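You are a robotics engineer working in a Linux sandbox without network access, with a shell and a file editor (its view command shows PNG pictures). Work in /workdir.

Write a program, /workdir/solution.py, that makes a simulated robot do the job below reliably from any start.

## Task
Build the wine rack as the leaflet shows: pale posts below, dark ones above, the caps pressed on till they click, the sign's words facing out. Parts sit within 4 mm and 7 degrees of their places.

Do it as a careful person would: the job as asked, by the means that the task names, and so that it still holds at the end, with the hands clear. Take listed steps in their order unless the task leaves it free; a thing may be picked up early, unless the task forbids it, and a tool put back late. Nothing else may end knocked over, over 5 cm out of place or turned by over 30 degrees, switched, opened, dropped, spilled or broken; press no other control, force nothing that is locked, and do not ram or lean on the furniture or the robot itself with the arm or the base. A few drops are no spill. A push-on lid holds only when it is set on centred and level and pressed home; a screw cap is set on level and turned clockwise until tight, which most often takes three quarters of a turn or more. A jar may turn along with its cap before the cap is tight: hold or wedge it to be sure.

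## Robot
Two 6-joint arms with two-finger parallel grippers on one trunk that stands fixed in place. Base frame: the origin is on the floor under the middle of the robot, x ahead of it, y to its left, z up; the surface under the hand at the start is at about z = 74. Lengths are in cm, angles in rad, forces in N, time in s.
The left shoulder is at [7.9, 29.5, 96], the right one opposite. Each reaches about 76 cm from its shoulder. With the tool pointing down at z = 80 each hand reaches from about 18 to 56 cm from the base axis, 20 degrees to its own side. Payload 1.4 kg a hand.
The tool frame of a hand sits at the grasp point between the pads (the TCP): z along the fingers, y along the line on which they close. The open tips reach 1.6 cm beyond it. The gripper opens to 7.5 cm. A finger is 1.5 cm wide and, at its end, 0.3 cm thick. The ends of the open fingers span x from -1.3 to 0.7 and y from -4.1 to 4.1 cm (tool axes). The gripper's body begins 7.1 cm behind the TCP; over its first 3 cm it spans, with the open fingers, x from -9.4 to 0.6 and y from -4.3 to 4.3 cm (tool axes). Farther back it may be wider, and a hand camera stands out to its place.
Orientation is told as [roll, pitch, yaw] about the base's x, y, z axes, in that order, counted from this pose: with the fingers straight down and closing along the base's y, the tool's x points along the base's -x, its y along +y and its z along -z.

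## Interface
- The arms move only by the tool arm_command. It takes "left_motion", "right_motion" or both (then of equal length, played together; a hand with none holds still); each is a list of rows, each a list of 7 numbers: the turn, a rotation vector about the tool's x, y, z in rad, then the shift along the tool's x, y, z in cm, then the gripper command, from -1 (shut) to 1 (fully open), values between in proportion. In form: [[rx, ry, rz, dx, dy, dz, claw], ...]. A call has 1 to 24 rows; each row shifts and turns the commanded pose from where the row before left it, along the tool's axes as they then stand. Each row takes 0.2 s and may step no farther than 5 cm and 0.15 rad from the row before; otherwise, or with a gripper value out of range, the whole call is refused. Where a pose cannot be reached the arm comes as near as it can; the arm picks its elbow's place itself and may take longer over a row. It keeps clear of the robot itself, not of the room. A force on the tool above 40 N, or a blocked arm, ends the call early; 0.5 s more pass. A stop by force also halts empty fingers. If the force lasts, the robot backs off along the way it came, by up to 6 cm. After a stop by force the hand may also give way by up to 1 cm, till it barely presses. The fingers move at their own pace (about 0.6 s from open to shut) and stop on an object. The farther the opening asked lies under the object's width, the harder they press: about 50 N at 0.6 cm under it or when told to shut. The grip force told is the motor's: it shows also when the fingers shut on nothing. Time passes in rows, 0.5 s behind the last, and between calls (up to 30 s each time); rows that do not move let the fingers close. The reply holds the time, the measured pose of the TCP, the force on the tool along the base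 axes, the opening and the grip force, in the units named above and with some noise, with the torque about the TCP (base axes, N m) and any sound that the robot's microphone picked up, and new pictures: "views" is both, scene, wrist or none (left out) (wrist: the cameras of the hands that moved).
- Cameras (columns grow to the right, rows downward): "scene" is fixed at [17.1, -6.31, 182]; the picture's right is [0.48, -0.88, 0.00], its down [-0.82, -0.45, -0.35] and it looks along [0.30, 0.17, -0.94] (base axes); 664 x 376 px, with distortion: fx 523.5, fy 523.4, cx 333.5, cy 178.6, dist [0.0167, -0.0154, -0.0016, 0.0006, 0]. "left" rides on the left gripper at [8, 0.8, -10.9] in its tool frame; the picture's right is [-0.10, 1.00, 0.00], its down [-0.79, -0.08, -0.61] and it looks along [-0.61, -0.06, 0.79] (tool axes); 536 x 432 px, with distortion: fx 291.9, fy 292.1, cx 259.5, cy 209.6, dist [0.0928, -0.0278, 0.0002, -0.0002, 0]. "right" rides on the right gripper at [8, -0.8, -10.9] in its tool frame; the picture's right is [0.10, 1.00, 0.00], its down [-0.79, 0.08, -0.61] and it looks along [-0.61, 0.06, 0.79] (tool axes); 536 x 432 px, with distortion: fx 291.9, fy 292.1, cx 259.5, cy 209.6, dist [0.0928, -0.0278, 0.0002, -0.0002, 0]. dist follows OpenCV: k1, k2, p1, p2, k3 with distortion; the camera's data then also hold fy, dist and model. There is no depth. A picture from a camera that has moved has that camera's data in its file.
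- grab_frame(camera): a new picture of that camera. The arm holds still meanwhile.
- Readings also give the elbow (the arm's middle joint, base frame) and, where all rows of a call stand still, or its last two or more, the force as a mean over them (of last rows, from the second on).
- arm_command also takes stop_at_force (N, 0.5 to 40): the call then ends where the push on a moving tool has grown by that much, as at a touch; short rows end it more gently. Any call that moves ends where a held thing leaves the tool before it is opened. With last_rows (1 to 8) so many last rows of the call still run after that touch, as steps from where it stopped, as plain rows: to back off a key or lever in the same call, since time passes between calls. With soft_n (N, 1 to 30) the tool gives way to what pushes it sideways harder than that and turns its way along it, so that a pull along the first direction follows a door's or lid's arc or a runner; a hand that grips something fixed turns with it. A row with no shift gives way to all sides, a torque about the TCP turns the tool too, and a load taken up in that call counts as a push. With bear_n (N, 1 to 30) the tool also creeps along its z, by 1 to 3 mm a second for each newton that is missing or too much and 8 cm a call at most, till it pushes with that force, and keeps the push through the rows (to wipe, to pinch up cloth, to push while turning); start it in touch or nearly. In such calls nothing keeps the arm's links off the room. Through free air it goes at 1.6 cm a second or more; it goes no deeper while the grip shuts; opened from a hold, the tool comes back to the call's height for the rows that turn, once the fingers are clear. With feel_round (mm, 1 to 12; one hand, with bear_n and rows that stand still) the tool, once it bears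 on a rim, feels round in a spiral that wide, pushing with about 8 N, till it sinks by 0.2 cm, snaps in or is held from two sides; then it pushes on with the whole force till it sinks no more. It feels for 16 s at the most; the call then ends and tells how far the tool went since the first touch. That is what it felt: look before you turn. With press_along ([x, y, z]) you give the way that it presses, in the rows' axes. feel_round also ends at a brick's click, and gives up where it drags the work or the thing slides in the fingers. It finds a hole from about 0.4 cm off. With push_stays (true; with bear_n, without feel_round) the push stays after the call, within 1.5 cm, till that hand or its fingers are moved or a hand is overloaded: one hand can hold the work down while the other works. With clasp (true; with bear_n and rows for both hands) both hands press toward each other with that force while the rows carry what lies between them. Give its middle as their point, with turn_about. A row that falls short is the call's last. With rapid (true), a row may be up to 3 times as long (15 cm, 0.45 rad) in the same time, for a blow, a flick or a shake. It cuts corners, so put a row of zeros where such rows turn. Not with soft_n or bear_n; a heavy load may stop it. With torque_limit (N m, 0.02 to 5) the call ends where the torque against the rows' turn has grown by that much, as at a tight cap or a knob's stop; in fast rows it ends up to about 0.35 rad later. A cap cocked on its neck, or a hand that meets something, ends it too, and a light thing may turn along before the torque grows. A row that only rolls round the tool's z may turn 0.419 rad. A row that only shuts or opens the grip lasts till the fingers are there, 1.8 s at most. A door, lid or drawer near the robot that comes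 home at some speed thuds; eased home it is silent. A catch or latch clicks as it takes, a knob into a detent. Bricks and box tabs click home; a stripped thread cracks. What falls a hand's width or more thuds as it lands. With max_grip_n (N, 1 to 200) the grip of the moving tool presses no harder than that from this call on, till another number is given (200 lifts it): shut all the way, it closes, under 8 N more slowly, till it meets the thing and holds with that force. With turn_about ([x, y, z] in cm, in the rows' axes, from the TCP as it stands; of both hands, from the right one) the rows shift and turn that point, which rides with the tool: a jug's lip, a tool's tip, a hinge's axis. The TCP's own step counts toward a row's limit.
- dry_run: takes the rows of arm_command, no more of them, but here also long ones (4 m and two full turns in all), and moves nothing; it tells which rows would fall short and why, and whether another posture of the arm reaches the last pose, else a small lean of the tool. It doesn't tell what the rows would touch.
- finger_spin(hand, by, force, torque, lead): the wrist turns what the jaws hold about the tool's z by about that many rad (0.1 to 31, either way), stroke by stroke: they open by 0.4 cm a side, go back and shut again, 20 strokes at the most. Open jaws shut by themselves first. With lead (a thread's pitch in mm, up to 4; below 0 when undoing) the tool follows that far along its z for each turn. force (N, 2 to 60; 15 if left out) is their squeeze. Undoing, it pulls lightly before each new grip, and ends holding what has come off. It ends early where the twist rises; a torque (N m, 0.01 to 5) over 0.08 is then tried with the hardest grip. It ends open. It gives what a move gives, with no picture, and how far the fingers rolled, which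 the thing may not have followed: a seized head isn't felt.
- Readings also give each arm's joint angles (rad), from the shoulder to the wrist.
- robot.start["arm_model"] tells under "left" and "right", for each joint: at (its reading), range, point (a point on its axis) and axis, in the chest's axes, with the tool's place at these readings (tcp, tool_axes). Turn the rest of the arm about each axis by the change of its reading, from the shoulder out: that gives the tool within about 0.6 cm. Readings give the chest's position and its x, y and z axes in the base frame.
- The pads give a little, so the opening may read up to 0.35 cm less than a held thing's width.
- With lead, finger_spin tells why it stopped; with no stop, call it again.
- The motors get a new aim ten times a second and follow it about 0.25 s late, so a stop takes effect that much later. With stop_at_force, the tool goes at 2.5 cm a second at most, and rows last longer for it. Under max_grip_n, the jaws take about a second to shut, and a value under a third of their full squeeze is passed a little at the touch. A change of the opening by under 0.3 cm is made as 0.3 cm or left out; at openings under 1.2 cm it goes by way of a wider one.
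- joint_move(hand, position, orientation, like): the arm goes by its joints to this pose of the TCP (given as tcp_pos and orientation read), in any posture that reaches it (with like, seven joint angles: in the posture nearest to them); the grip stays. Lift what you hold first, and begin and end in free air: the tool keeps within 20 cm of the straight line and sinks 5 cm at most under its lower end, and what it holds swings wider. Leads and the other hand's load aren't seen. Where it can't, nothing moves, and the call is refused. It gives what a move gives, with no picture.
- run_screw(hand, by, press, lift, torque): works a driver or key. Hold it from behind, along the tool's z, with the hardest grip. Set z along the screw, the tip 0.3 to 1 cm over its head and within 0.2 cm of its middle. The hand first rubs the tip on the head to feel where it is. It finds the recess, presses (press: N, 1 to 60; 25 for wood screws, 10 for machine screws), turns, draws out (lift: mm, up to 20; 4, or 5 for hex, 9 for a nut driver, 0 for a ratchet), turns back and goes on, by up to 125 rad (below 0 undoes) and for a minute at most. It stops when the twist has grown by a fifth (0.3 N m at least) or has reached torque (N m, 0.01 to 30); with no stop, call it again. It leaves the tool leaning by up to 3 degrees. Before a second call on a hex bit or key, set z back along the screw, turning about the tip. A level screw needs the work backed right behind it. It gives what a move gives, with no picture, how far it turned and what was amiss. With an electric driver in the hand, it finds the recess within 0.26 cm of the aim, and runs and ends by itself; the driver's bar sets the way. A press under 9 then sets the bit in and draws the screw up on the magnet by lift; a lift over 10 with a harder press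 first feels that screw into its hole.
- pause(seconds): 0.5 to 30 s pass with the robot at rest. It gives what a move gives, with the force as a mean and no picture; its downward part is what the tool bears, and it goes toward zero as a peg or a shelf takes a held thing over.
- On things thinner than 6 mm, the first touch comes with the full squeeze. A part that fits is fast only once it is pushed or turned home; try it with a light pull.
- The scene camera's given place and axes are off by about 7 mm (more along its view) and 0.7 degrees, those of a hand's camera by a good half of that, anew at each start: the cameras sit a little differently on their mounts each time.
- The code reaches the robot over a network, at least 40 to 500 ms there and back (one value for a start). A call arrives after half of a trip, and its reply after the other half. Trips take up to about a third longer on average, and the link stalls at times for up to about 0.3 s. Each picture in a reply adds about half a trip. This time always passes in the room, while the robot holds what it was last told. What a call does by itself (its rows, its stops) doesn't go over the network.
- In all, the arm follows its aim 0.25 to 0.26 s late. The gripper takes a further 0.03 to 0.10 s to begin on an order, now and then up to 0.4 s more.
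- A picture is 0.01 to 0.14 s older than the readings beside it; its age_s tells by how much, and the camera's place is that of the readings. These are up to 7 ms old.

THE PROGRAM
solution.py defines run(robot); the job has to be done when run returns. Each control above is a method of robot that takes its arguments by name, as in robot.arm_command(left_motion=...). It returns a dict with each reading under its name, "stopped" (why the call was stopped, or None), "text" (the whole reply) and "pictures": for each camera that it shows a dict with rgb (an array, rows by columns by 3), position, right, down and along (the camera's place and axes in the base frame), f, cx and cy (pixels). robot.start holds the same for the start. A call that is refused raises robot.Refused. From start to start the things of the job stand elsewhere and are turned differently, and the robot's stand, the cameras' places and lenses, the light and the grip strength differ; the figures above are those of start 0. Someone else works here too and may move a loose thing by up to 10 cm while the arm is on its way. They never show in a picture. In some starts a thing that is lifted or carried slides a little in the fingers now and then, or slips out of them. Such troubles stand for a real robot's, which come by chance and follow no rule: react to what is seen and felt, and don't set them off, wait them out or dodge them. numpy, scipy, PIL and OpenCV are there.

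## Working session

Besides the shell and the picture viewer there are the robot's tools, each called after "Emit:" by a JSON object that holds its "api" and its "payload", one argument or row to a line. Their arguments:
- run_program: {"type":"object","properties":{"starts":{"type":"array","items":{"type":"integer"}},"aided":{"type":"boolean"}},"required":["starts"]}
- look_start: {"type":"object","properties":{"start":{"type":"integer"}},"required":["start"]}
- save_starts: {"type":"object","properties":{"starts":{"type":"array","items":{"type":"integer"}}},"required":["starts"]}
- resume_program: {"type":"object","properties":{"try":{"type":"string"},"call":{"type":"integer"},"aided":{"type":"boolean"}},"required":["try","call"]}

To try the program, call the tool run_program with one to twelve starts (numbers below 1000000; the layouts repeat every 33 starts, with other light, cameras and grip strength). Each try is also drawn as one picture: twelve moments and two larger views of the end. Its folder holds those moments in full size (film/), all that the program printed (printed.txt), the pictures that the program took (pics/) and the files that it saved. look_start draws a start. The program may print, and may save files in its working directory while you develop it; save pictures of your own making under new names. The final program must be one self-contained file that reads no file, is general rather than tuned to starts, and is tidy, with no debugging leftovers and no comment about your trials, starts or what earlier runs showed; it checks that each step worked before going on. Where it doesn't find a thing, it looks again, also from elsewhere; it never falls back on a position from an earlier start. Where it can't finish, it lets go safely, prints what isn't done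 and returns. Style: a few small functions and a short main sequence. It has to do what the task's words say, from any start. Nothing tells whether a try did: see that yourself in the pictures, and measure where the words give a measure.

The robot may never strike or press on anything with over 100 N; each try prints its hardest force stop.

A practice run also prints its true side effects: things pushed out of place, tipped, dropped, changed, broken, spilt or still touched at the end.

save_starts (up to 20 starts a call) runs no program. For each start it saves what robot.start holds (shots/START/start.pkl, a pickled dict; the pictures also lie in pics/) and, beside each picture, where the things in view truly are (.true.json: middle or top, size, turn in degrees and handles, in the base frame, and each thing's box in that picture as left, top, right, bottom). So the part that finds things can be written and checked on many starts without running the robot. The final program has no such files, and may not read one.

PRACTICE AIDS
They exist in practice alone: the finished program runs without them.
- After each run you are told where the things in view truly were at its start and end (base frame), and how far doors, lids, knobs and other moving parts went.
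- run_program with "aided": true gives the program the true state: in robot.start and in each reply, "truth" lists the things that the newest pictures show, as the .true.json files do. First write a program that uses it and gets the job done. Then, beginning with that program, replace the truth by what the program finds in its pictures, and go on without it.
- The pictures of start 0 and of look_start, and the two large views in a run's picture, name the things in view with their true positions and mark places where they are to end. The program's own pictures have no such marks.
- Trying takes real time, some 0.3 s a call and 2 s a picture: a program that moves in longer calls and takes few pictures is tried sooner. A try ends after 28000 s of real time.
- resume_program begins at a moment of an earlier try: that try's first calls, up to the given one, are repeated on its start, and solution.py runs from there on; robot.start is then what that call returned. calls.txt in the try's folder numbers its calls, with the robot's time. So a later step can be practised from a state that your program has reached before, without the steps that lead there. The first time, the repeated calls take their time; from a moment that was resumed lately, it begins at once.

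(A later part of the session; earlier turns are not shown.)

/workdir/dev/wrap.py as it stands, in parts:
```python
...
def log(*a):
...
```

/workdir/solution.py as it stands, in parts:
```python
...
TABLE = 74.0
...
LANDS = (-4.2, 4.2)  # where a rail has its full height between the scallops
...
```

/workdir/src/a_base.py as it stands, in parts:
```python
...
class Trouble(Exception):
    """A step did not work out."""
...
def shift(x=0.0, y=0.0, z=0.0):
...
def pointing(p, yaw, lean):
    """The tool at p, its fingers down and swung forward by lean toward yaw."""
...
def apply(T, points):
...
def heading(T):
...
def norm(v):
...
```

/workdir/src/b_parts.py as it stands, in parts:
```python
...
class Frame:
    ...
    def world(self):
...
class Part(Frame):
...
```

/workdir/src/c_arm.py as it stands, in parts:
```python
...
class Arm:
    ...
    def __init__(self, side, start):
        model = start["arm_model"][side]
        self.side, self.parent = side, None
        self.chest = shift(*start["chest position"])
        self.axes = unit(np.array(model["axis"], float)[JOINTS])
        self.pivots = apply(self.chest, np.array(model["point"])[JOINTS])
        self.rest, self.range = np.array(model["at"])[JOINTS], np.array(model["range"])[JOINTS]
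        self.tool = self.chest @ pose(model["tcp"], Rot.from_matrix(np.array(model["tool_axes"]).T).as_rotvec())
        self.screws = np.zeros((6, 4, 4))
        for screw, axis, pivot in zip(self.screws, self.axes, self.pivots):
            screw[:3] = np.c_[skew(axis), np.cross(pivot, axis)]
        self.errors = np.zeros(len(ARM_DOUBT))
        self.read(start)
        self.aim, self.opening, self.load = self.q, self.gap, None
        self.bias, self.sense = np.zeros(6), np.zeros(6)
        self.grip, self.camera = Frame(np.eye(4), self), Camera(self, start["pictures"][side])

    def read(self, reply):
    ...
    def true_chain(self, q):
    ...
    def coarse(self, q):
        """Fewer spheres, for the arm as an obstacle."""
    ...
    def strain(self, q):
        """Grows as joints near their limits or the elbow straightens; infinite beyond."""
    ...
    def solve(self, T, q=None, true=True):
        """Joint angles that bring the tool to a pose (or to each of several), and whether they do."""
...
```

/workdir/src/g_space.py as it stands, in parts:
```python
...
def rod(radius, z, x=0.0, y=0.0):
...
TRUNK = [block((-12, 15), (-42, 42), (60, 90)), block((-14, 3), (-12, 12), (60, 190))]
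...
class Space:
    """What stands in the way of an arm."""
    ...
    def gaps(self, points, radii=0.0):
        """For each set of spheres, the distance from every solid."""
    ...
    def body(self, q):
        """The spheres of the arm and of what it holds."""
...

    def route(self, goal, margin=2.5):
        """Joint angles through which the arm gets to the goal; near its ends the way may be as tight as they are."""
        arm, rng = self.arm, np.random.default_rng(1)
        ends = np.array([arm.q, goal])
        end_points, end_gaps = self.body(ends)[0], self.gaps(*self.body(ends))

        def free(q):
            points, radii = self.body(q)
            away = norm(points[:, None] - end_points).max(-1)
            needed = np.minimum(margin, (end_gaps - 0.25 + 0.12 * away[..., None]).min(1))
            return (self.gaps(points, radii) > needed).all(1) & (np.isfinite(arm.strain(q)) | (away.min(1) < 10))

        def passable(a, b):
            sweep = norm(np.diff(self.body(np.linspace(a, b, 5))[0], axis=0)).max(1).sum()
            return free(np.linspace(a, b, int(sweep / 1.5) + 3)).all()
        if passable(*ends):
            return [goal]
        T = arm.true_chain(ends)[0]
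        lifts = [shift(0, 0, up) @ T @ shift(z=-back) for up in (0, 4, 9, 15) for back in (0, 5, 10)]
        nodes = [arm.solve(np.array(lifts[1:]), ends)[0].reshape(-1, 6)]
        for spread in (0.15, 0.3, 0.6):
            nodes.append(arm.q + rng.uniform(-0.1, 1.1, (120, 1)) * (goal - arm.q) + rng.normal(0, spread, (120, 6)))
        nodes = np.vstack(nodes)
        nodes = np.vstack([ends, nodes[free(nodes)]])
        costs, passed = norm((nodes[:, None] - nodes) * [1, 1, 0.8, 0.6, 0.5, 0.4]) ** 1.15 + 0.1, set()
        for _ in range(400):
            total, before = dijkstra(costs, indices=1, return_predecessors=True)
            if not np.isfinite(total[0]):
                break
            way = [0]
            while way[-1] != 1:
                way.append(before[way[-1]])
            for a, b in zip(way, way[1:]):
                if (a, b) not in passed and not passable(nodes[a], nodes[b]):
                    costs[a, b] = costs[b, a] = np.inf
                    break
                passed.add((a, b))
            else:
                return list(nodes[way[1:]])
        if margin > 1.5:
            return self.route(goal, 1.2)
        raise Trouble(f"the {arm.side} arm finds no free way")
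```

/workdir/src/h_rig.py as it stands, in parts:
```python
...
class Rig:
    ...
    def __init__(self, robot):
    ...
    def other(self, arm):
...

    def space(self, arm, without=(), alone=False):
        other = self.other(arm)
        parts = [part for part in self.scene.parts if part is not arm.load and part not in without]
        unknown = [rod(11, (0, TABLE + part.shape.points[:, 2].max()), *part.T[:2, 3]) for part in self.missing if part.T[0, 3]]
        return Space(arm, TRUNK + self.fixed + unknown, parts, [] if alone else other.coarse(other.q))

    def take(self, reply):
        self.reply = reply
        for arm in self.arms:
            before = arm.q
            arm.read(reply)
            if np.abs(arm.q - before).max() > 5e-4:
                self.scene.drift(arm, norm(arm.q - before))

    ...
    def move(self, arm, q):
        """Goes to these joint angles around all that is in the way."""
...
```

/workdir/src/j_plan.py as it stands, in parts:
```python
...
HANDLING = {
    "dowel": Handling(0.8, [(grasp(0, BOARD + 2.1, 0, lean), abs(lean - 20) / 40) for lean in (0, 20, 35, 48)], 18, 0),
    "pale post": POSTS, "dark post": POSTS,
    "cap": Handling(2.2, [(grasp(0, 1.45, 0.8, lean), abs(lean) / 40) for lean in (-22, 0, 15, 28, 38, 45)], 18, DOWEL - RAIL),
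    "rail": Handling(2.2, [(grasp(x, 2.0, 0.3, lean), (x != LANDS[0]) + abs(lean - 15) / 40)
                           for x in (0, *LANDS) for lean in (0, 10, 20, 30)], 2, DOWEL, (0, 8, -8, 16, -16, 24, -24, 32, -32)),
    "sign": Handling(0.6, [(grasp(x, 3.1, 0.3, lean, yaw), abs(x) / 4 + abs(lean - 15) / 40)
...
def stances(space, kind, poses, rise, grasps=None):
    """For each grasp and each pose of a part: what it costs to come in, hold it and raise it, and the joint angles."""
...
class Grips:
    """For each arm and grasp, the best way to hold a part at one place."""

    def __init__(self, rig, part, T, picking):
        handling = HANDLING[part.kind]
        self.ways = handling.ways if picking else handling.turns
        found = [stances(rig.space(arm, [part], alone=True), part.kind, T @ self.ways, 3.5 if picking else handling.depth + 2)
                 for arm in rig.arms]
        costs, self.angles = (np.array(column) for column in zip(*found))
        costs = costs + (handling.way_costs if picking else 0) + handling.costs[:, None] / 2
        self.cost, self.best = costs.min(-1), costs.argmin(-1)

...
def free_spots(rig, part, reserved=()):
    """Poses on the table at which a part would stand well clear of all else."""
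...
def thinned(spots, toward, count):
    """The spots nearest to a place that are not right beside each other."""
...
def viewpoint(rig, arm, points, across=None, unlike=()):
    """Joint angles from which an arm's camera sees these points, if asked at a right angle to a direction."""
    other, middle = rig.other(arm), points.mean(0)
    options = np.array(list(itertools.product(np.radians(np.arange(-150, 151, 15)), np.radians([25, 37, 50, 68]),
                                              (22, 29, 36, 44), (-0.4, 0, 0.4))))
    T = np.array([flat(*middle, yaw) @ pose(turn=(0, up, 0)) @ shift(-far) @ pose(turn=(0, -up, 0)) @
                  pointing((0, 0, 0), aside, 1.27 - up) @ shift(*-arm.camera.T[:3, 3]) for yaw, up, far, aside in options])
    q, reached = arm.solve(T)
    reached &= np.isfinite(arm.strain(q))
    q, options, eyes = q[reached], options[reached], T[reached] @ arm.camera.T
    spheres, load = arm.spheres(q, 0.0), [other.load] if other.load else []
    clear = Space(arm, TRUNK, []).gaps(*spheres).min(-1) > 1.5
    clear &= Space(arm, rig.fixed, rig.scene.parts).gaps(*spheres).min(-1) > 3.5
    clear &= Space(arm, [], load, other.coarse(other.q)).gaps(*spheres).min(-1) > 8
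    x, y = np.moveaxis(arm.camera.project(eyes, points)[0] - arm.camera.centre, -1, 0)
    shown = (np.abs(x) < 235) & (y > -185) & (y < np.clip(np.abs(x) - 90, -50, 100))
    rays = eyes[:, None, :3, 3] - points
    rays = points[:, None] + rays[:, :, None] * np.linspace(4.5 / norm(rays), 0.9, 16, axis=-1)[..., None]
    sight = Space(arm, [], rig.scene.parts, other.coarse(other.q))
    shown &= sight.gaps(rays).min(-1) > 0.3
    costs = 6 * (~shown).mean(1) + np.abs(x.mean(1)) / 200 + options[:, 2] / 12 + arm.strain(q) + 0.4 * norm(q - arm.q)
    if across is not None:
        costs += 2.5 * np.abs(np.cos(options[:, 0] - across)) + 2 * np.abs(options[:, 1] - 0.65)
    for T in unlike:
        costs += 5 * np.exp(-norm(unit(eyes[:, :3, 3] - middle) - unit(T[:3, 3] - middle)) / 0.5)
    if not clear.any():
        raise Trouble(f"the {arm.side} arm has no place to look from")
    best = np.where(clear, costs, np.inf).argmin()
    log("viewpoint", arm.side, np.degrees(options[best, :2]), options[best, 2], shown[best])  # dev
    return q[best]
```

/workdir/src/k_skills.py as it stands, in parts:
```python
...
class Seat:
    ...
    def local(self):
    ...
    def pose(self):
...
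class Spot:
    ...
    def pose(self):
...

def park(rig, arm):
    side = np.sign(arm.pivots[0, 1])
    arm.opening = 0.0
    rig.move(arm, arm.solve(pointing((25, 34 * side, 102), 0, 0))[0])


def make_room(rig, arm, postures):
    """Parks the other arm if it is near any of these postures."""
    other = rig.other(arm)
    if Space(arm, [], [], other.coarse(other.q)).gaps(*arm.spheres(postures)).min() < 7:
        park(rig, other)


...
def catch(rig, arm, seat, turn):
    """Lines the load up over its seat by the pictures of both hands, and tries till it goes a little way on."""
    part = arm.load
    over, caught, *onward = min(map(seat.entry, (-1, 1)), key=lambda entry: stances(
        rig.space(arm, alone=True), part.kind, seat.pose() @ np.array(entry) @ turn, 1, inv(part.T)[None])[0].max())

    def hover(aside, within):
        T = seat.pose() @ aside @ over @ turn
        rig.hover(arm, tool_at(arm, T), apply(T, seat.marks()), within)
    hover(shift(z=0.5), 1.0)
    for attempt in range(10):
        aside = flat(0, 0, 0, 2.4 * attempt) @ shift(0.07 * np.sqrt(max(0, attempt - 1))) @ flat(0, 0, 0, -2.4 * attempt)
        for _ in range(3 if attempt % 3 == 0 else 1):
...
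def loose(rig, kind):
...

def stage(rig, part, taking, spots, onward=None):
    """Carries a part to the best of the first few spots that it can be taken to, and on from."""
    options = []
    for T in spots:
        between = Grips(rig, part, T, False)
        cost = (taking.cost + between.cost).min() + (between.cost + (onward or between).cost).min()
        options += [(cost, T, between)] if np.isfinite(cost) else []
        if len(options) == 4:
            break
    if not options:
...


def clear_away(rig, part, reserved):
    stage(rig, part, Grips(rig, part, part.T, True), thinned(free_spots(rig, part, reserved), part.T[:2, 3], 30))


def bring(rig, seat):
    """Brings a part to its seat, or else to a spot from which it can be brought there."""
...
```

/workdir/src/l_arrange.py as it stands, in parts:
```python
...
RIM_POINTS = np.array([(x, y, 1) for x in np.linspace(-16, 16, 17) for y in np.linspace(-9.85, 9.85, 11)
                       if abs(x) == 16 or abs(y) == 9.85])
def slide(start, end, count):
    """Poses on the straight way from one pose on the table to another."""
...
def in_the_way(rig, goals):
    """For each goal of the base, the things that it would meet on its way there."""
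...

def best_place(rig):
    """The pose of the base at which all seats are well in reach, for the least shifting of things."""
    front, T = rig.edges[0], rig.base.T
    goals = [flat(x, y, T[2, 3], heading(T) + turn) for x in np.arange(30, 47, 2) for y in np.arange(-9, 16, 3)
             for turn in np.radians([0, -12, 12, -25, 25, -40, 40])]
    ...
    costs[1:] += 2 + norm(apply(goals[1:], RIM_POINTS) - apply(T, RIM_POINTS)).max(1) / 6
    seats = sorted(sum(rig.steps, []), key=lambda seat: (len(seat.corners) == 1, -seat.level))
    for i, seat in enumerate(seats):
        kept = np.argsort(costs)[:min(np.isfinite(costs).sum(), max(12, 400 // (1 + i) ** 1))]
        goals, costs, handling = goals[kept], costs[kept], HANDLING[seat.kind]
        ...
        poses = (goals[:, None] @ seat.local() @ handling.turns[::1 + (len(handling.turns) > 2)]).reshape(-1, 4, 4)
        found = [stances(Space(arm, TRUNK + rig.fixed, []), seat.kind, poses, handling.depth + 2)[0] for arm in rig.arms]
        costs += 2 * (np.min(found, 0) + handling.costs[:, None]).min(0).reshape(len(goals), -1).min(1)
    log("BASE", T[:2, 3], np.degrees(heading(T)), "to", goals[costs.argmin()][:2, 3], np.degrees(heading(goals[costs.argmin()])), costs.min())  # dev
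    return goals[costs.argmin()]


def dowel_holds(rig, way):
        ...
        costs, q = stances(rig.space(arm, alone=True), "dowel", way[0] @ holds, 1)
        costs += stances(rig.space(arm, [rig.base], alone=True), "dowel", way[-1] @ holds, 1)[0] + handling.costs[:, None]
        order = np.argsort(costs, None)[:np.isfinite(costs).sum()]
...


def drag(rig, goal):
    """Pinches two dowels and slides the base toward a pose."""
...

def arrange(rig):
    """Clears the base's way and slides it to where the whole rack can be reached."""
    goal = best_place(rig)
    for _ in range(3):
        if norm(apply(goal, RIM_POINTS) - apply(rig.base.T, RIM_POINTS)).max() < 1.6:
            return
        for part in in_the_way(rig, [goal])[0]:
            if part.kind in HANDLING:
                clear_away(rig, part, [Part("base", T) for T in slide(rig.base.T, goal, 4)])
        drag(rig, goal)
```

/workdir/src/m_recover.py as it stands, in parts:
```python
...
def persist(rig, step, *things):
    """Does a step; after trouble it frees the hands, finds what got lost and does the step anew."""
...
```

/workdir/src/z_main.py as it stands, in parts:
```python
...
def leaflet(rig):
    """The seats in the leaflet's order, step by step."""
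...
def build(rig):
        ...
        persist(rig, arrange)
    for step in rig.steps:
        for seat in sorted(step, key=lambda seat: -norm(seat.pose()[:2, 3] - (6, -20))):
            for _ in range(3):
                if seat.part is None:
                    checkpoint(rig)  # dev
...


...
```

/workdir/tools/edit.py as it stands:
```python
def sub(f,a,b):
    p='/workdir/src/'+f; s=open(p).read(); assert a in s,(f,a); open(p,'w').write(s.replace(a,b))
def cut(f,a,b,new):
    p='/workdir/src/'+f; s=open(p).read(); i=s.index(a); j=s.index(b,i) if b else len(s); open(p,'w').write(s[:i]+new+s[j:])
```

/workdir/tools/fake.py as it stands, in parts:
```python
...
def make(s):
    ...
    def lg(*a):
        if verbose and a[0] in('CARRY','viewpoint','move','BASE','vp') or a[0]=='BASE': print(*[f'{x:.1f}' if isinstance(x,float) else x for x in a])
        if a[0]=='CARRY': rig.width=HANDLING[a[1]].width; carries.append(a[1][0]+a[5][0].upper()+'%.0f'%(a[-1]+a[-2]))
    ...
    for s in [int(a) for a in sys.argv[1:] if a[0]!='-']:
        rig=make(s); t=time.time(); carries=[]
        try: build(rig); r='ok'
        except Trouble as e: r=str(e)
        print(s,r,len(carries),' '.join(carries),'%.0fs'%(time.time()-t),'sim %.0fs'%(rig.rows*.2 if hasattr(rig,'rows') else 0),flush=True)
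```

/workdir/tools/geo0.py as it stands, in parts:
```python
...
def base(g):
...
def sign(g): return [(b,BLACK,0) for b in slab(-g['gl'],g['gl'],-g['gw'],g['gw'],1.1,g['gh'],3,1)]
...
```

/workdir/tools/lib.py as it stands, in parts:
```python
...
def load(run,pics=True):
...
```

```bash
cd /workdir && python3 - <<'E'
s=open('/workdir/tools/fake.py').read()
s=s.replace("""        except Trouble as e: r=str(e)
""","""        except Trouble as e:
            r=str(e); pickle.dump([(p.kind,p.world(),p.parent is None) for p in rig.scene.parts],open(f'/workdir/view/fail{s}.pkl','wb'))
            seat=next((x for st in rig.steps for x in st if x.part is None),None)
            for seat in [x for st in rig.steps for x in st if x.part is None and x.kind==seat.kind and x.level==seat.level] if loose(rig,seat.kind) else []:
                print('  seat',seat.pose()[:3,3],Grips(rig,loose(rig,seat.kind)[0],seat.pose(),False).cost.min(1))
            for p in loose(rig,seat.kind): print('  part',p.T[:3,3],'%.0f'%np.degrees(heading(p.T)),Grips(rig,p,p.T,True).cost.min(1),len(free_spots(rig,p)),rig.edges[0].round())
""").replace("or a[0]=='BASE': print","or a[0]=='BASE' or a[0]=='TROUBLE' and str(a[1]) not in seen and not seen.add(str(a[1])): print").replace("carries=[]\n","carries=[]; seen=set()\n")
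open('/workdir/tools/fake.py','w').write(s)
E
(python3 tools/fake.py 0 2 3 > /tmp/f1.txt 2>&1 & python3 tools/fake.py 13 15 32 > /tmp/f2.txt 2>&1; wait); cat /tmp/f1.txt /tmp/f2.txt | cut -c1-120
```

```text
BASE [48.76 10.6 ] -95.5 to [42.  9.] -70.5 15.3
TROUBLE there is no way to bring the cap on
  seat [42.3  -5.75 99.  ] [1.48 1.61]
  part [67.49 -4.61 74.  ] 0 [inf inf] 108 22.0
0 there is no way to bring the cap on 18 sR2 rL3 rL4 pL2 pR2 pR1 pR0 rL2 rL2 dR2 dR1 dR1 dR0 rL2 rL3 cL3 cR4 cL3 69s sim
BASE [40.9  11.36] 84.2 to [36. 12.] 59.2 13.3
TROUBLE there is no way to bring the rail on
  seat [39.99  9.62 96.2 ] [ inf 0.26]
  seat [29.69 15.76 96.2 ] [ inf 0.24]
  part [46.44 47.17 74.  ] -91 [1.88  inf] 45 17.0
  part [51.26 47.8  74.  ] -92 [1.85  inf] 37 17.0
2 there is no way to bring the rail on 13 sL2 rR4 rL2 pL1 pL1 pR1 pR1 rL2 rL2 dL1 dL1 dR1 dR0 42s sim 447s
BASE [48.92  2.4 ] 171.5 to [42.  3.] -176.5 14.4
TROUBLE there is no way to bring the rail on
  seat [42.45 -4.34 96.2 ] [ inf 0.24]
  part [64.86 46.63 73.99] -103 [2.53  inf] 79 26.0
3 there is no way to bring the rail on 14 sR2 rL4 rL2 pR1 pR1 pR1 pR1 rL2 rL1 dR1 dR1 dR1 dR0 rL3 39s sim 469s
BASE [36.81 12.34] 159.3 to [36.81 12.34] 159.3 10.9
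TROUBLE the left arm has no place to look from
13 the left arm has no place to look from 19 sR4 sL2 rL5 rL3 pL1 pL1 pR1 pR1 rL1 rL1 dR1 dR1 dR1 dR0 dR0 dR0 dR0 dR0 dR0
BASE [45.66  4.5 ] 15.4 to [40.  6.] 15.4 12.8
TROUBLE there is no way to bring the rail on
  seat [41.23  1.52 96.2 ] [ inf 0.24]
  part [55.89 44.55 74.  ] -90 [0.94  inf] 92 21.0
15 there is no way to bring the rail on 14 sR2 rL3 rL4 pL1 pR1 pR1 pR0 rL1 rL2 dL1 dR1 dR0 dR0 rL2 45s sim 465s
BASE [32.36 12.6 ] -99.9 to [34. 12.] -111.9 12.3
TROUBLE there is no way to bring the rail on
  seat [29.68 13.73 96.2 ] [1.24 0.23]
  seat [40.82  9.26 96.2 ] [ inf 0.33]
  part [46.22 48.81 74.  ] -89 [0.92  inf] 55 17.0
  part [57.62 45.6  74.  ] -86 [5.69  inf] 31 17.0
32 there is no way to bring the rail on 13 sL2 rL3 rL5 pL1 pL1 pR1 pR1 rL3 rL1 dL0 dL1 dR0 dR0 39s sim 462s
```

```bash
cd /workdir && cat > /tmp/a.py <<'E'
import sys; sys.path.insert(0,'/workdir/tools')
from fake import *
rig=make(0); arm=rig.arms[1]
print(arm.pivots,arm.tool[:3,3],arm.rest)
for z,leans in((75.45,(0,30,45,50,55)),(76,(0,)),(102.4,(0,15,30,45)),(104.4,(0,15,30,45))):
  for lean in leans:
    r=np.arange(10,75,.5); T=np.array([pointing((7.9+x,-29.5,z),0,np.radians(lean))@shift(z=-.8*(z<76)) for x in r])
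    q,ok=arm.solve(T); s=np.isfinite(arm.strain(q))&ok
    print(z,lean,'reach',r[ok].min(),r[ok].max(),q[ok][-1],'unstrained',r[s].min(),r[s].max(),q[s][-1])
import json
for s in range(33):
    T=[t for f in glob.glob(f'/workdir/shots/{s}/pics/*.true.json') for t in (lambda j:j if isinstance(j,list) else j.get('things',j))(json.load(open(f)))]
    c={tuple(t['centre'][:2]) for t in T if t['name']=='brass cap'}; r={tuple(t['centre'][:2]) for t in T if t['name']=='scalloped rail'}
    d=lambda p:min(np.hypot(p[0]-7.9,p[1]-y) for y in(-29.5,29.5))
    print(s,len(c),'%.0f'%max(map(d,c),default=0),len(r),'%.0f'%max(map(d,r)),end=' | ')
E
python3 /tmp/a.py
```

```text
[[  6.   -29.99  91.91]
 [  7.68 -28.91  96.  ]
 [ 14.64 -24.45 121.07]
 [ 35.86 -10.85 120.1 ]
 [ 39.21  -8.7  112.72]
 [ 35.91 -10.84 109.17]] [ 31.6  -10.91  96.04] [0.57 0.32 1.53 1.29 1.58 0.56]
75.45 0 reach 10.0 47.0 [0.01 1.42 0.38 1.34 1.57 0.01] unstrained 17.5 47.0 [0.01 1.42 0.38 1.34 1.57 0.01]
75.45 30 reach 17.5 60.0 [0.01 1.42 0.42 0.77 1.58 0.01] unstrained 30.5 60.0 [0.01 1.42 0.42 0.77 1.58 0.01]
75.45 45 reach 24.0 66.0 [0.01 1.49 0.4  0.47 1.58 0.01] unstrained 36.5 66.0 [0.01 1.49 0.4  0.47 1.58 0.01]
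75.45 50 reach 25.5 67.5 [0.01 1.47 0.49 0.31 1.58 0.01] unstrained 38.5 67.5 [0.01 1.47 0.49 0.31 1.58 0.01]
75.45 55 reach 27.0 69.0 [0.01 1.49 0.51 0.18 1.58 0.  ] unstrained 40.0 69.0 [0.01 1.49 0.51 0.18 1.58 0.  ]
76 0 reach 10.0 47.0 [0.01 1.42 0.39 1.33 1.57 0.01] unstrained 17.5 47.0 [0.01 1.42 0.39 1.33 1.57 0.01]Traceback (most recent call last):
  File "/tmp/a.py", line 9, in <module>
    print(z,lean,'reach',r[ok].min(),r[ok].max(),q[ok][-1],'unstrained',r[s].min(),r[s].max(),q[s][-1])
                                                                        ~~~~~~~~^^
    return umr_minimum(a, axis, None, out, keepdims, initial, where)
ValueError: zero-size array to reduction operation minimum which has no identity
```

```bash
cd /workdir && sed -i "s/s=np.isfinite(arm.strain(q))&ok/s=np.isfinite(arm.strain(q))\&ok; s=s if s.any() else r==10/; s/((75.45,(0,30,45,50,55)),(76,(0,)),(102.4,(0,15,30,45)),(104.4,(0,15,30,45)))/((98.2,(0,15)),(102.4,(0,15,30,45)),(104.4,(0,15,30,45)))/" /tmp/a.py && python3 /tmp/a.py | tail -n +7
```

```text
98.2 0 reach 10.0 35.0 [0.01 0.58 1.07 1.49 1.57 0.01] unstrained 10.0 34.5 [0.01 0.55 1.11 1.48 1.57 0.01]
98.2 15 reach 10.0 46.0 [0.01 0.92 0.45 1.51 1.57 0.01] unstrained 10.0 45.5 [0.01 0.86 0.57 1.45 1.57 0.01]
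102.4 0 reach 16.5 25.0 [0.02 0.17 1.46 1.51 1.57 0.02] unstrained 10.0 10.0 [ 0.03 -0.39  1.96  1.51  1.57  0.03]
102.4 15 reach 10.0 42.0 [0.01 0.7  0.68 1.5  1.57 0.01] unstrained 10.0 41.5 [0.01 0.66 0.74 1.47 1.57 0.01]
102.4 30 reach 10.0 50.5 [0.01 0.88 0.41 1.33 1.58 0.01] unstrained 10.0 50.5 [0.01 0.88 0.41 1.33 1.58 0.01]
102.4 45 reach 10.0 58.0 [0.01 0.94 0.43 0.99 1.58 0.01] unstrained 17.0 58.0 [0.01 0.94 0.43 0.99 1.58 0.01]Traceback (most recent call last):
  File "/tmp/a.py", line 9, in <module>
    print(z,lean,'reach',r[ok].min(),r[ok].max(),q[ok][-1],'unstrained',r[s].min(),r[s].max(),q[s][-1])
                         ~~~~~~~~~^^
    return umr_minimum(a, axis, None, out, keepdims, initial, where)
ValueError: zero-size array to reduction operation minimum which has no identity
```

```bash
cd /workdir && python3 - <<'E'
import sys; sys.path.insert(0,'tools')
from edit import *
sub('j_plan.py','for x in (0, *LANDS) for lean in (0, 10, 20, 30)]','for x in (0, *LANDS) for lean in (0, 15, 28, 40)]')
sub('l_arrange.py','''        found = [stances(Space(arm, TRUNK + rig.fixed, []), seat.kind, poses, handling.depth + 2)[0] for arm in rig.arms]
''','''        store = np.mean([part.T[:3, 3] for part in loose(rig, seat.kind)] or [T[:3, 3]], 0)
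        found = [stances(Space(arm, TRUNK + rig.fixed, []), seat.kind, poses, handling.depth + 2)[0]
                 + (norm(store - arm.pivots[0]) > 68) * (3 if seat.kind == "rail" else 0.3) for arm in rig.arms]
''')
sub('l_arrange.py','max(12, 400 // (1 + i) ** 1)','max(12, 500 // (1 + i) ** 2)')
sub('l_arrange.py','np.arange(-9, 16, 3)','np.arange(-12, 16, 3)')
cut('j_plan.py','    clear &= Space(arm, [], load, other.coarse','    x, y = np.moveaxis','''    room = Space(arm, [], load, other.coarse(other.q)).gaps(*spheres).min(-1)
''')
sub('j_plan.py','''    if across is not None:''','''    costs += 1.5 * np.maximum(0, 9 - room)
    clear &= room > 3
    if across is not None:''')
E
cat > /tmp/a.py <<'E'
import json,glob,numpy as np
for s in range(33):
    T=[t for f in glob.glob(f'/workdir/shots/{s}/pics/*.true.json') for t in (lambda j:j if isinstance(j,list) else j.get('things',j))(json.load(open(f)))]
    c={tuple(t['centre'][:2]) for t in T if t['name']=='brass cap'}; r={tuple(t['centre'][:2]) for t in T if t['name']=='scalloped rail'}
    d=lambda p:min(np.hypot(p[0]-7.9,p[1]-y) for y in(-29.5,29.5))
    print(s,len(c),max(c,key=d,default=0),'%.0f'%max(map(d,c),default=0),len(r),'%.0f'%max(map(d,r)),end=' | ')
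E
python3 /tmp/a.py; echo
(python3 tools/fake.py 2 3 4 7 > /tmp/f1.txt 2>&1 & python3 tools/fake.py 13 15 32 23 > /tmp/f2.txt 2>&1; wait); cat /tmp/f1.txt /tmp/f2.txt | cut -c1-130
```

```text
0 0 0 0 6 54 | 1 0 0 0 6 61 | 2 0 0 0 6 47 | 3 0 0 0 6 58 | 4 0 0 0 6 50 | 5 0 0 0 6 47 | 6 0 0 0 6 51 | 7 0 0 0 6 55 | 8 0 0 0 6 60 | 9 0 0 0 6 51 | 10 0 0 0 6 48 | 11 0 0 0 6 54 | 12 0 0 0 6 56 | 13 0 0 0 6 55 | 14 0 0 0 6 55 | 15 0 0 0 6 50 | 16 1 (35.6, -12.5) 33 6 50 | 17 0 0 0 6 50 | 18 0 0 0 6 54 | 19 0 0 0 6 48 | 20 0 0 0 6 53 | 21 0 0 0 6 53 | 22 0 0 0 6 51 | 23 0 0 0 6 54 | 24 0 0 0 6 45 | 25 0 0 0 6 47 | 26 0 0 0 6 57 | 27 0 0 0 6 52 | 28 0 0 0 6 52 | 29 0 0 0 6 53 | 30 0 0 0 6 51 | 31 0 0 0 6 51 | 32 0 0 0 6 52 | 
BASE [40.9  11.36] 84.2 to [40. 12.] 96.2 14.6
TROUBLE the right arm finds no free way
  seat [46.13 -1.42 99.  ] [1.55 1.59]
  seat [34.2  -2.71 99.  ] [1.39 1.43]
  seat [31.18 25.13 99.  ] [1.51  inf]
  part [ 34.2 -38.3  74. ] -0 [ inf 1.09] 111 17.0
  part [59.71 -9.35 74.  ] 0 [ inf 1.72] 109 17.0
2 the right arm finds no free way 22 sL3 rR4 rL2 pL1 pL2 pR1 pR1 rL1 rL2 dL2 dR1 dR1 dR0 rL4 rL1 cL4 cR2 cR2 cR2 cR2 cR2 cR2 76s s
BASE [48.92  2.4 ] 171.5 to [44.  3.] 171.5 16.1
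3 ok 19 sR3 rL4 rL2 pR1 pR1 pR1 pR0 rL2 rL1 dR1 dR1 dR1 dR0 rL3 rL3 cL3 cR3 cR3 cR3 33s sim 613s
BASE [35.48 12.69] -90.0 to [35.48 12.69] -90.0 13.4
TROUBLE there is no way to bring the cap on
  seat [30.82 -1.3  99.  ] [1.37 1.37]
  part [48.78  8.41 74.  ] -0 [inf inf] 110 17.0
4 there is no way to bring the cap on 19 sL3 rL3 rL5 pL1 pR1 pR1 pR1 rL2 rL1 dL1 dR1 dR0 dR0 rL3 rL2 cL3 cR2 cL3 cR3 89s sim 602s
BASE [46.34 -2.23] -89.1 to [38. -6.] -77.1 16.9
7 ok 21 cR2 cR2 sR2 rL2 rL5 pR1 pR2 pR1 pR1 rL2 rL1 dR1 dR1 dR1 dR0 rL3 rL4 cR3 cR4 cR3 cR5 76s sim 641s
BASE [36.81 12.34] 159.3 to [36.81 12.34] 159.3 11.3
TROUBLE the left arm finds no free way
TROUBLE a place is out of the left arm's reach
  seat [51.55 11.73 99.  ] [1.4 inf]
  seat [47.3  0.5 99. ] [1.49 1.59]
  seat [25.36 21.65 99.  ] [1.3  1.93]
  seat [21.11 10.42 99.  ] [1.3 1.7]
  part [ 33.18 -16.87  74.  ] -0 [3.06 2.13] 118 17.0
  part [ 60.65 -21.66  74.  ] -0 [inf 1.3] 118 17.0
  part [55.15 -6.34 74.  ] -0 [ inf 1.62] 119 17.0
13 a place is out of the left arm's reach 17 sR4 sL2 rL5 rL3 pL1 pL1 pR1 pR1 rL1 rL1 dR1 dR1 dR1 dR0 rL2 rL4 cL3 33s sim 492s
BASE [45.66  4.5 ] 15.4 to [40.  9.] 3.4 15.1
15 ok 19 sR2 rL3 rL4 pL1 pR1 pR1 pR0 rL1 rL2 dL1 dR1 dR0 dR0 rL2 rL1 cL3 cL4 cR3 cR3 32s sim 616s
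BASE [32.36 12.6 ] -99.9 to [34. 12.] -87.9 13.6
32 ok 19 sL2 rL3 rL5 pL1 pR2 pR1 pR1 rL2 rL2 dL1 dR2 dR0 dR0 rL2 rL6 cL3 cL4 cR3 cR3 37s sim 618s
BASE [52.46  3.17] 79.0 to [44.  3.] 119.0 17.3
TROUBLE there is no way to bring the sign on
  seat [51.48  7.15 75.8 ] [0.89  inf]
  part [ 35.4  -31.94  74.4 ] -79 [ inf 1.22] 2 26.0
23 there is no way to bring the sign on 1 cL2 13s sim 61s
```

```bash
cd /workdir && cat > /tmp/dbg.py <<'E'
import sys; sys.path.insert(0,'/workdir/tools')
import lib
orig=lib.Space.route
def route(self,goal,margin=2.5):
    try: return orig(self,goal,margin)
    except lib.Trouble:
        if margin<2:
            np=lib.np; e=np.array([self.arm.q,goal]); g=self.gaps(*self.body(e))
            print('NOWAY',self.arm.side,self.arm.load and self.arm.load.kind,self.arm.true_chain(e)[0][:,:3,3].round(0).tolist(),e.round(2).tolist(),self.arm.strain(e),[(round(x.min(),1),self.solids[x.argmin()][0][:3,3].round(0).tolist()) for x in g]); sys.exit()
        raise
lib.Space.route=route
exec(open('/workdir/tools/fake.py').read())
E
(python3 /tmp/dbg.py 2 > /tmp/f1.txt 2>&1 & python3 /tmp/dbg.py 13 > /tmp/f2.txt 2>&1; wait); cat /tmp/f1.txt /tmp/f2.txt | cut -c1-400
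```

```text
BASE [40.9  11.36] 84.2 to [40. 12.] 96.2 14.6
NOWAY right cap [[45.0, -36.0, 80.0], [24.0, 3.0, 79.0]] [[-0.13, 0.8, 1.45, 0.9, 1.57, -0.13], [1.14, 0.71, 1.63, 0.8, 1.57, -0.6]] [0. 0.] [(np.float64(3.3), [100.0, 0.0, 37.0]), (np.float64(2.8), [100.0, 0.0, 37.0])]
BASE [36.81 12.34] 159.3 to [36.81 12.34] 159.3 11.3
NOWAY left cap [[23.0, -28.0, 80.0], [51.0, 12.0, 105.0]] [[1.28, 1.38, 0.35, 0.93, 1.52, -0.1], [0.38, 0.69, 0.64, 1.32, 1.58, 0.02]] [0.41 0.2 ] [(np.float64(1.2), [26.0, -33.0, 101.0]), (np.float64(1.8), [52.0, 12.0, 98.0])]
```

```bash
cd /workdir && python3 - <<'E'
import sys; sys.path.insert(0,'tools')
from edit import *
cut('h_rig.py','    def space(self','    def take(','''    def space(self, arm):
        """All that is in an arm's way now, with room for the parts that got lost."""
        other = self.other(arm)
        parts = [part for part in self.scene.parts if part is not arm.load]
        unknown = [rod(11, (0, TABLE + part.shape.points[:, 2].max()), *part.T[:2, 3]) for part in self.missing if part.T[0, 3]]
        return Space(arm, TRUNK + self.fixed + unknown, parts, other.coarse(other.q))

    def workspace(self, arm, without=None, more=()):
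        """What is in an arm's way while it works on a part, the other arm being parked."""
        other = self.other(arm)
        parts = [part for part in self.scene.parts if part not in (arm.load, without)] + list(more)
        return Space(arm, TRUNK + self.fixed[:2], parts, other.coarse(other.parked)[::2])

''')
sub('c_arm.py','''        self.bias, self.sense = np.zeros(6), np.zeros(6)
''','''        self.bias, self.sense = np.zeros(6), np.zeros(6)
        self.parked = self.solve(pointing((25, 34 * np.sign(self.pivots[0, 1]), 102), 0, 0.15))[0]
''')
cut('k_skills.py','def park(','def make_room','''def park(rig, arm):
    arm.opening = 0.0
    rig.move(arm, arm.parked)


''')
sub('j_plan.py','def __init__(self, rig, part, T, picking):','def __init__(self, rig, part, T, picking, more=()):')
sub('j_plan.py','rig.space(arm, [part], alone=True)','rig.workspace(arm, part, more)')
sub('k_skills.py','rig.space(arm, alone=True)','rig.workspace(arm)')
sub('m_recover.py','rig.space(arm, alone=True)','rig.workspace(arm)')
sub('l_arrange.py','rig.space(arm, alone=True)','rig.workspace(arm)')
sub('l_arrange.py','rig.space(arm, [rig.base], alone=True)','rig.workspace(arm, rig.base)')
sub('k_skills.py','def stage(rig, part, taking, spots, onward=None):','def stage(rig, part, taking, spots, onward=None, more=()):')
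sub('k_skills.py','between = Grips(rig, part, T, False)','between = Grips(rig, part, T, False, more)')
cut('k_skills.py','def clear_away','def bring','')
cut('l_arrange.py','        store = np.mean','    log("BASE"','''        costs += 2 * np.min([stances(Space(arm, TRUNK + rig.fixed, []), seat.kind, poses, handling.depth + 2)[0] + extra[:, None]
                             for arm, extra in zip(rig.arms, fetching[seat.kind])], (0, 1)).reshape(len(goals), -1).min(1)
''')
sub('l_arrange.py','''    for i, seat in enumerate(seats):
''','''    fetching = {kind: fetching_costs(rig, kind) for kind in {seat.kind for seat in seats}}
    for i, seat in enumerate(seats):
''')
sub('l_arrange.py','def best_place(rig):','''def fetching_costs(rig, kind):
    """For each arm and grasp, what it costs to get a part of this kind into the hand, if need be by way of the table."""
    parts = sorted(loose(rig, kind), key=lambda part: part.T[0, 3])[:3]
    direct = np.min([Grips(rig, part, part.T, True).cost for part in parts] or [np.zeros((2, 1))], 0)
    return HANDLING[kind].costs / 2 + np.minimum(direct - direct.min(), {"sign": np.inf, "rail": 4}.get(kind, 0.5))


def best_place(rig):''')
cut('l_arrange.py','def arrange(rig):',None,'''def arrange(rig):
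    """Slides the base to where the whole rack can be reached, and moves what would be in the way or shut in."""
    goal = best_place(rig)
    rack = [Part(seat.kind, goal @ seat.local()) for seat in sum(rig.steps, [])]
    way = [Part("base", T) for T in slide(rig.base.T, goal, 4)]
    shut_in = [cap for cap in loose(rig, "cap") if Grips(rig, cap, cap.T, True, rack).cost.min() > 3]
    for part in dict.fromkeys(in_the_way(rig, [goal])[0] + shut_in):
        spots = [T for T in free_spots(rig, part, way) if Space(None, [], way[-1:]).gaps(T[None, :3, 3]).min() > 7]
        stage(rig, part, Grips(rig, part, part.T, True), thinned(spots, (30, part.T[1, 3]), 30), more=rack)
    for _ in range(3):
        if norm(apply(goal, RIM_POINTS) - apply(rig.base.T, RIM_POINTS)).max() > 1.6:
            drag(rig, goal)
''')
cut('g_space.py','        if passable(*ends):','        costs, passed','''        if passable(*ends):
            return [goal]
        T = arm.true_chain(ends)[0]
        lifts = [shift(0, 0, up) @ T @ shift(z=-back) for up in (0, 4, 9, 15, 22) for back in (0, 5, 10)]
        nodes = [arm.solve(np.array(lifts[1:]), ends)[0].reshape(-1, 6), [arm.parked]]
        for spread in (0.15, 0.3, 0.6):
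            along = rng.uniform(-0.25, 1.25, (count, 1)).clip(0, 1)
            nodes.append(arm.q + along * (goal - arm.q) + rng.normal(0, spread, (count, 6)))
        nodes = np.vstack(nodes)
        nodes = np.vstack([ends, nodes[free(nodes)]])
''')
sub('g_space.py','def route(self, goal, margin=2.5):','def route(self, goal, margin=2.5, count=120):')
sub('g_space.py','np.random.default_rng(1)','np.random.default_rng(count)')
sub('g_space.py','for _ in range(400):','for _ in range(3 * count):')
sub('g_space.py','''        if margin > 1.5:
            return self.route(goal, 1.2)''','''        if margin > 1.3:
            return self.route(goal, margin - 0.7, 2 * count)''')
E
(python3 tools/fake.py 0 2 3 4 7 12 > /tmp/f1.txt 2>&1 & python3 tools/fake.py 13 15 23 29 30 32 > /tmp/f2.txt 2>&1; wait); cat /tmp/f1.txt /tmp/f2.txt | cut -c1-130
```

```text
BASE [48.76 10.6 ] -95.5 to [42.  9.] -70.5 20.1
0 ok 20 cR4 sR2 rL3 rL4 pL2 pR2 pR1 pR0 rL2 rL2 dR2 dR1 dR1 dR0 rL2 rL3 cL3 cR4 cL3 cR4 48s sim 625s
BASE [40.9  11.36] 84.2 to [40. 12.] 72.2 19.3
2 ok 21 sL2 rR4 rL2 pL1 pR2 pR1 pR1 rL2 rL2 dL1 dL1 dR1 dR0 rL4 rR2 rL3 cL4 cR2 cL3 cR3 cR3 47s sim 662s
BASE [48.92  2.4 ] 171.5 to [42.  3.] -176.5 18.4
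3 ok 19 sR2 rL4 rL2 pR1 pR1 pR1 pR1 rL2 rL1 dR1 dR1 dR1 dR0 rL3 rL3 cL3 cR3 cR3 cL3 47s sim 618s
BASE [35.48 12.69] -90.0 to [35.48 12.69] -90.0 15.1
4 ok 21 cL3 cR3 sL3 rL3 rL5 pL1 pR1 pR1 pR1 rL2 rL1 dL1 dL1 dR0 dR0 rL3 rL2 cL3 cL3 cR3 cR3 47s sim 648s
BASE [46.34 -2.23] -89.1 to [36. -6.] -89.1 21.5
7 ok 22 cR2 cR2 cR3 sR2 rL2 rL5 pR1 pR1 pR1 pR0 rL2 rL1 dR1 dR1 dR1 dR0 rL3 rL4 cR3 cR3 cR3 cR3 64s sim 660s
BASE [36.37 -5.51] -179.7 to [36.37 -5.51] -179.7 15.4
TROUBLE no cap is to be seen
12 no cap is to be seen 18 sR3 rL6 rR2 pR1 pR1 pR1 pR1 rL1 rL1 dR1 dR1 dR1 dR0 rL2 rL5 rR2 cR3 cR3 45s sim 539s
TROUBLE there is no room to build the rack in
  seat [39.84 20.33 75.8 ] [0.9 inf]
  part [ 27.07 -19.38  74.4 ] -90 [1.15 1.54] 2 17.0
13 there is no room to build the rack in 0  43s sim 8s
BASE [45.66  4.5 ] 15.4 to [40.  9.] 3.4 16.0
15 ok 19 sR2 rL3 rL4 pL1 pR1 pR1 pR0 rL1 rL2 dL1 dR1 dR0 dR0 rL2 rL1 cL3 cL4 cR3 cR3 42s sim 617s
BASE [52.46  3.17] 79.0 to [36.  3.] 91.0 20.2
23 ok 21 cR3 cR2 sR2 rL5 rL2 pR1 pR1 pR1 pR0 rL1 rL1 dR1 dR1 dR1 dR0 rL2 rL3 cR4 cR3 cR3 cR4 37s sim 678s
BASE [41.09  9.75] -26.7 to [41.09  9.75] -26.7 15.2
TROUBLE there is no way to bring the cap on
BASE [41.09  9.75] -26.7 to [41.09  9.75] -26.7 15.2
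BASE [41.09  9.75] -26.7 to [41.09  9.75] -26.7 15.2
BASE [41.09  9.75] -26.7 to [41.09  9.75] -26.7 15.2
BASE [41.09  9.75] -26.7 to [41.09  9.75] -26.7 15.2
BASE [41.09  9.75] -26.7 to [41.09  9.75] -26.7 15.2
  seat [37.25  2.11 75.8 ] [0.89 0.89]
  part [ 29.65 -15.14  74.4 ] -110 [1.13 1.31] 2 22.0
29 there is no way to bring the cap on 0  86s sim 8s
BASE [42.36 -3.11] -177.0 to [42.36 -3.11] -177.0 14.0
TROUBLE the right arm finds no free way
  seat [56.1   2.26 99.  ] [1.66  inf]
  seat [56.72 -9.73 99.  ] [inf 1.5]
  seat [28.13  0.81 99.  ] [1.42 1.43]
  seat [ 28.76 -11.18  99.  ] [1.56 1.29]
  part [ 47.39 -17.97  74.  ] 0 [ inf 1.51] 116 21.0
  part [ 37.43 -18.41  74.  ] -0 [ inf 1.33] 116 21.0
  part [ 68.66 -42.33  74.  ] 0 [ inf 1.52] 112 21.0
30 the right arm finds no free way 23 cR5 sR3 rR4 rL2 pR1 pR1 pR1 pR0 rL1 rL2 dR1 dR1 dR1 dR0 rL1 rL4 rR1 cR2 cR2 cR2 cR2 cR2 cR2 
BASE [32.36 12.6 ] -99.9 to [32. 12.] -87.9 19.0
32 ok 20 cR4 sR2 rL3 rL5 pL1 pR2 pR1 pR1 rL2 rL2 dL1 dL1 dR0 dR0 rL2 rL2 cL3 cL3 cR3 cR3 39s sim 651s
```

```bash
cd /workdir && python3 - <<'E'
import sys; sys.path.insert(0,'tools')
from edit import *
sub('l_arrange.py','key=lambda seat: (len(seat.corners) == 1, -seat.level))','key=lambda seat: (len(seat.corners) == 1, -seat.level if seat.corners else -1.5))')
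sub('l_arrange.py','{"sign": np.inf, "rail": 4}','{"sign": 8, "rail": 4}')
sub('l_arrange.py','max(12, 500 // (1 + i) ** 2)','max(16, 600 >> i)')
E
cat > /tmp/b.py <<'E'
import sys; sys.path.insert(0,'/workdir/tools')
from fake import *
rig=make(29); rig.steps=leaflet(rig); print(rig.edges)
rack=[Part(s.kind,s.pose()) for s in sum(rig.steps,[])]
for c in loose(rig,'cap'): print(c.T[:3,3],Grips(rig,c,c.T,True).cost.min(1),Grips(rig,c,c.T,True,rack).cost.min(1))
for p in rig.scene.parts: print(p.kind,p.T[:2,3].round(),end='; ')
E
(python3 /tmp/b.py > /tmp/f1.txt 2>&1; python3 tools/fake.py 13 >> /tmp/f1.txt & python3 /tmp/dbg.py 30 > /tmp/f2.txt 2>&1; wait); cat /tmp/f1.txt /tmp/f2.txt | cut -c1-700
```

```text
(np.float64(21.600000000000012), np.float64(-47.20000000000006), np.float64(63.59999999999954))
[ 45.15 -10.68  74.  ] [2.06 1.25] [2.64 1.84]
[ 27.88 -23.77  74.  ] [1.49 1.61] [1.5  1.61]
[ 69.18 -19.2   74.  ] [inf inf] [inf inf]
[ 62.56 -31.46  74.  ] [ inf 2.67] [ inf 2.67]
base [41. 10.]; mat [ 49. -24.]; rail [35. 43.]; rail [30. 45.]; rail [42. 46.]; rail [46. 43.]; rail [52. 46.]; rail [60. 44.]; pale post [ 49. -32.]; pale post [ 49. -27.]; pale post [ 49. -22.]; pale post [ 49. -16.]; dark post [ 55. -16.]; dark post [ 55. -22.]; dark post [ 55. -27.]; dark post [ 55. -32.]; cap [ 45. -11.]; cap [ 28. -24.]; cap [ 69. -19.]; cap [ 63. -31.]; stand [ 30. -15.]; sign [ 30. -15.]; BASE [36.81 12.34] 159.3 to [34.  6.] -175.7 20.9
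TROUBLE the left arm has no place to look from
  seat [19.69  9.6  99.  ] [2.39 1.64]
  seat [20.58 -2.37 99.  ] [1.57 1.38]
  part [ 33.18 -16.87  74.  ] -0 [ inf 2.13] 122 17.0
13 the left arm has no place to look from 23 sR3 rL5 rL3 pL1 pL1 pR2 pR1 rL1 rL1 dR1 dR1 dR1 dR0 rL2 rL2 cR4 cR3 cR5 cR3 cR3 cR3 cR3 cR3 53s sim 710s
BASE [42.36 -3.11] -177.0 to [42.36 -3.11] -177.0 14.0
Traceback (most recent call last):
  File "/tmp/dbg.py", line 12, in <module>
    exec(open('/workdir/tools/fake.py').read())
    ~~~~^^^^^^^^^^^^^^^^^^^^^^^^^^^^^^^^^^^^^^^
  File "<string>", line 27, in <module>
  File "/workdir/src/z_main.py", line 23, in build
    persist(rig, bring, seat)
    ~~~~~~~^^^^^^^^^^^^^^^^^^
  File "/workdir/src/m_recover.py", line 63, in persist
    return step(rig, *things)
  File "/workdir/src/k_skills.py", line 245, in bring
    return carry(rig, part, seat, takings[part], leaving)
  File "/workdir/src/k_skills.py", line 213, in carry
    pick(rig, arm, part, way, G, q_take)
    ~~~~^^^^^^^^^^^^^^^^^^^^^^^^^^^^^^^^
  File "/workdir/src/k_skills.py", line 103, in pick
    rig.move(arm, arm.solve(part.world() @ way @ G @ shift(z=-BACK), q)[0])
    ~~~~~~~~^^^^^^^^^^^^^^^^^^^^^^^^^^^^^^^^^^^^^^^^^^^^^^^^^^^^^^^^^^^^^^^
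  File "/workdir/src/h_rig.py", line 60, in move
    way = self.space(arm).route(q)
  File "/tmp/dbg.py", line 5, in route
    try: return orig(self,goal,margin)
                ~~~~^^^^^^^^^^^^^^^^^^
  File "/workdir/src/g_space.py", line 115, in route
    return self.route(goal, margin - 0.7, 2 * count)
           ~~~~~~~~~~^^^^^^^^^^^^^^^^^^^^^^^^^^^^^^^
TypeError: route() takes from 2 to 3 positional arguments but 4 were given
```

```bash
cd /workdir && python3 - <<'E'
import sys; sys.path.insert(0,'tools')
from edit import *
cut('h_rig.py','    def workspace(self','    def take(','''    def workspace(self, arm, without=None, parts=None):
        """What is in an arm's way while it works on a part, the other arm being parked."""
        other = self.other(arm)
        parts = [part for part in parts or self.scene.parts if part not in (arm.load, without)]
        return Space(arm, TRUNK + self.fixed[:2], parts, other.coarse(other.parked)[::2])

''')
sub('j_plan.py','picking, more=()):','picking, among=None):')
sub('j_plan.py','rig.workspace(arm, part, more)','rig.workspace(arm, part, among)')
sub('k_skills.py','onward=None, more=()):','onward=None, among=None):')
sub('k_skills.py','Grips(rig, part, T, False, more)','Grips(rig, part, T, False, among)')
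cut('l_arrange.py','def arrange(rig):',None,'''def finished(rig, T):
    """The parts of the finished rack, with the base at this pose."""
    return [Part("base", T)] + [Part(seat.kind, T @ seat.local()) for seat in sum(rig.steps, [])]


def clear_away(rig, part, goal):
    """Carries a part out of the base's way, to where it stays in reach beside the finished rack."""
    way = [Part("base", T) for T in slide(rig.base.T, goal, 4)]
    spots = [T for T in free_spots(rig, part, way) if Space(None, [], way[-1:]).gaps(T[None, :3, 3]).min() > 7]
    stage(rig, part, Grips(rig, part, part.T, True), thinned(spots, (30, part.T[1, 3]), 30), among=rig.scene.parts + finished(rig, goal))


def arrange(rig):
    """Slides the base to where the whole rack can be reached."""
    goal = best_place(rig)
    for part in in_the_way(rig, [goal])[0]:
        clear_away(rig, part, goal)
    for _ in range(3):
        if norm(apply(goal, RIM_POINTS) - apply(rig.base.T, RIM_POINTS)).max() > 1.6:
            drag(rig, goal)


def fetch_caps(rig):
    """Brings out the caps that the finished rack would shut in."""
    for cap in loose(rig, "cap"):
        if Grips(rig, cap, cap.T, True, finished(rig, rig.base.T)).cost.min() > 2.5 and Grips(rig, cap, cap.T, True).cost.min() < 6:
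            clear_away(rig, cap, rig.base.T)
''')
sub('z_main.py','''    for step in rig.steps:
''','''    for step in rig.steps:
        if step[0].kind == "rail":
            persist(rig, fetch_caps)
''')
sub('l_arrange.py','''    seats = sorted(sum''','''    costs += np.maximum(0, 23 - apply(goals, RIM_POINTS)[..., 0].min(1)) / 2
    seats = sorted(sum''')
sub('j_plan.py','np.radians([25, 37, 50, 68])','np.radians([12, 25, 37, 50, 68])')
sub('j_plan.py','''        raise Trouble(f"the {arm.side} arm has no place to look from")''','''        return arm.parked''')
E
sed -i 's/def route(self,goal,margin=2.5):/def route(self,goal,margin=2.5,count=120):/; s/orig(self,goal,margin)/orig(self,goal,margin,count)/; s/if margin<2:/if margin<1.3:/' /tmp/dbg.py
(python3 tools/fake.py 13 29 > /tmp/f1.txt 2>&1 & python3 /tmp/dbg.py 30 > /tmp/f2.txt 2>&1; wait); cat /tmp/f1.txt /tmp/f2.txt | cut -c1-400
```

```text
BASE [36.81 12.34] 159.3 to [36.  3.] -175.7 23.2
13 ok 20 cR4 sR3 rL5 rL3 pL1 pL1 pR1 pR1 rL1 rL1 dR1 dR1 dR1 dR0 rL2 rL2 cR3 cR3 cR4 cR4 73s sim 641s
BASE [41.09  9.75] -26.7 to [41.09  9.75] -26.7 15.5
29 ok 19 sL2 rL3 rL4 pL2 pR1 pR1 pR0 rL1 rL1 dL1 dR1 dR1 dR0 rL1 rL3 cL3 cL4 cR3 cR3 62s sim 573s
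BASE [42.36 -3.11] -177.0 to [42.36 -3.11] -177.0 14.0
NOWAY right cap [[37.0, -18.0, 80.0], [24.0, 11.0, 79.0]] [[0.31, 0.59, 1.81, 0.74, 1.57, 0.31], [1.14, 1.04, 1.01, 1.09, 1.57, 0.09]] [0.   0.03] [(np.float64(1.8), [43.0, -10.0, 98.0]), (np.float64(2.4), [2.0, 0.0, 75.0])]
```

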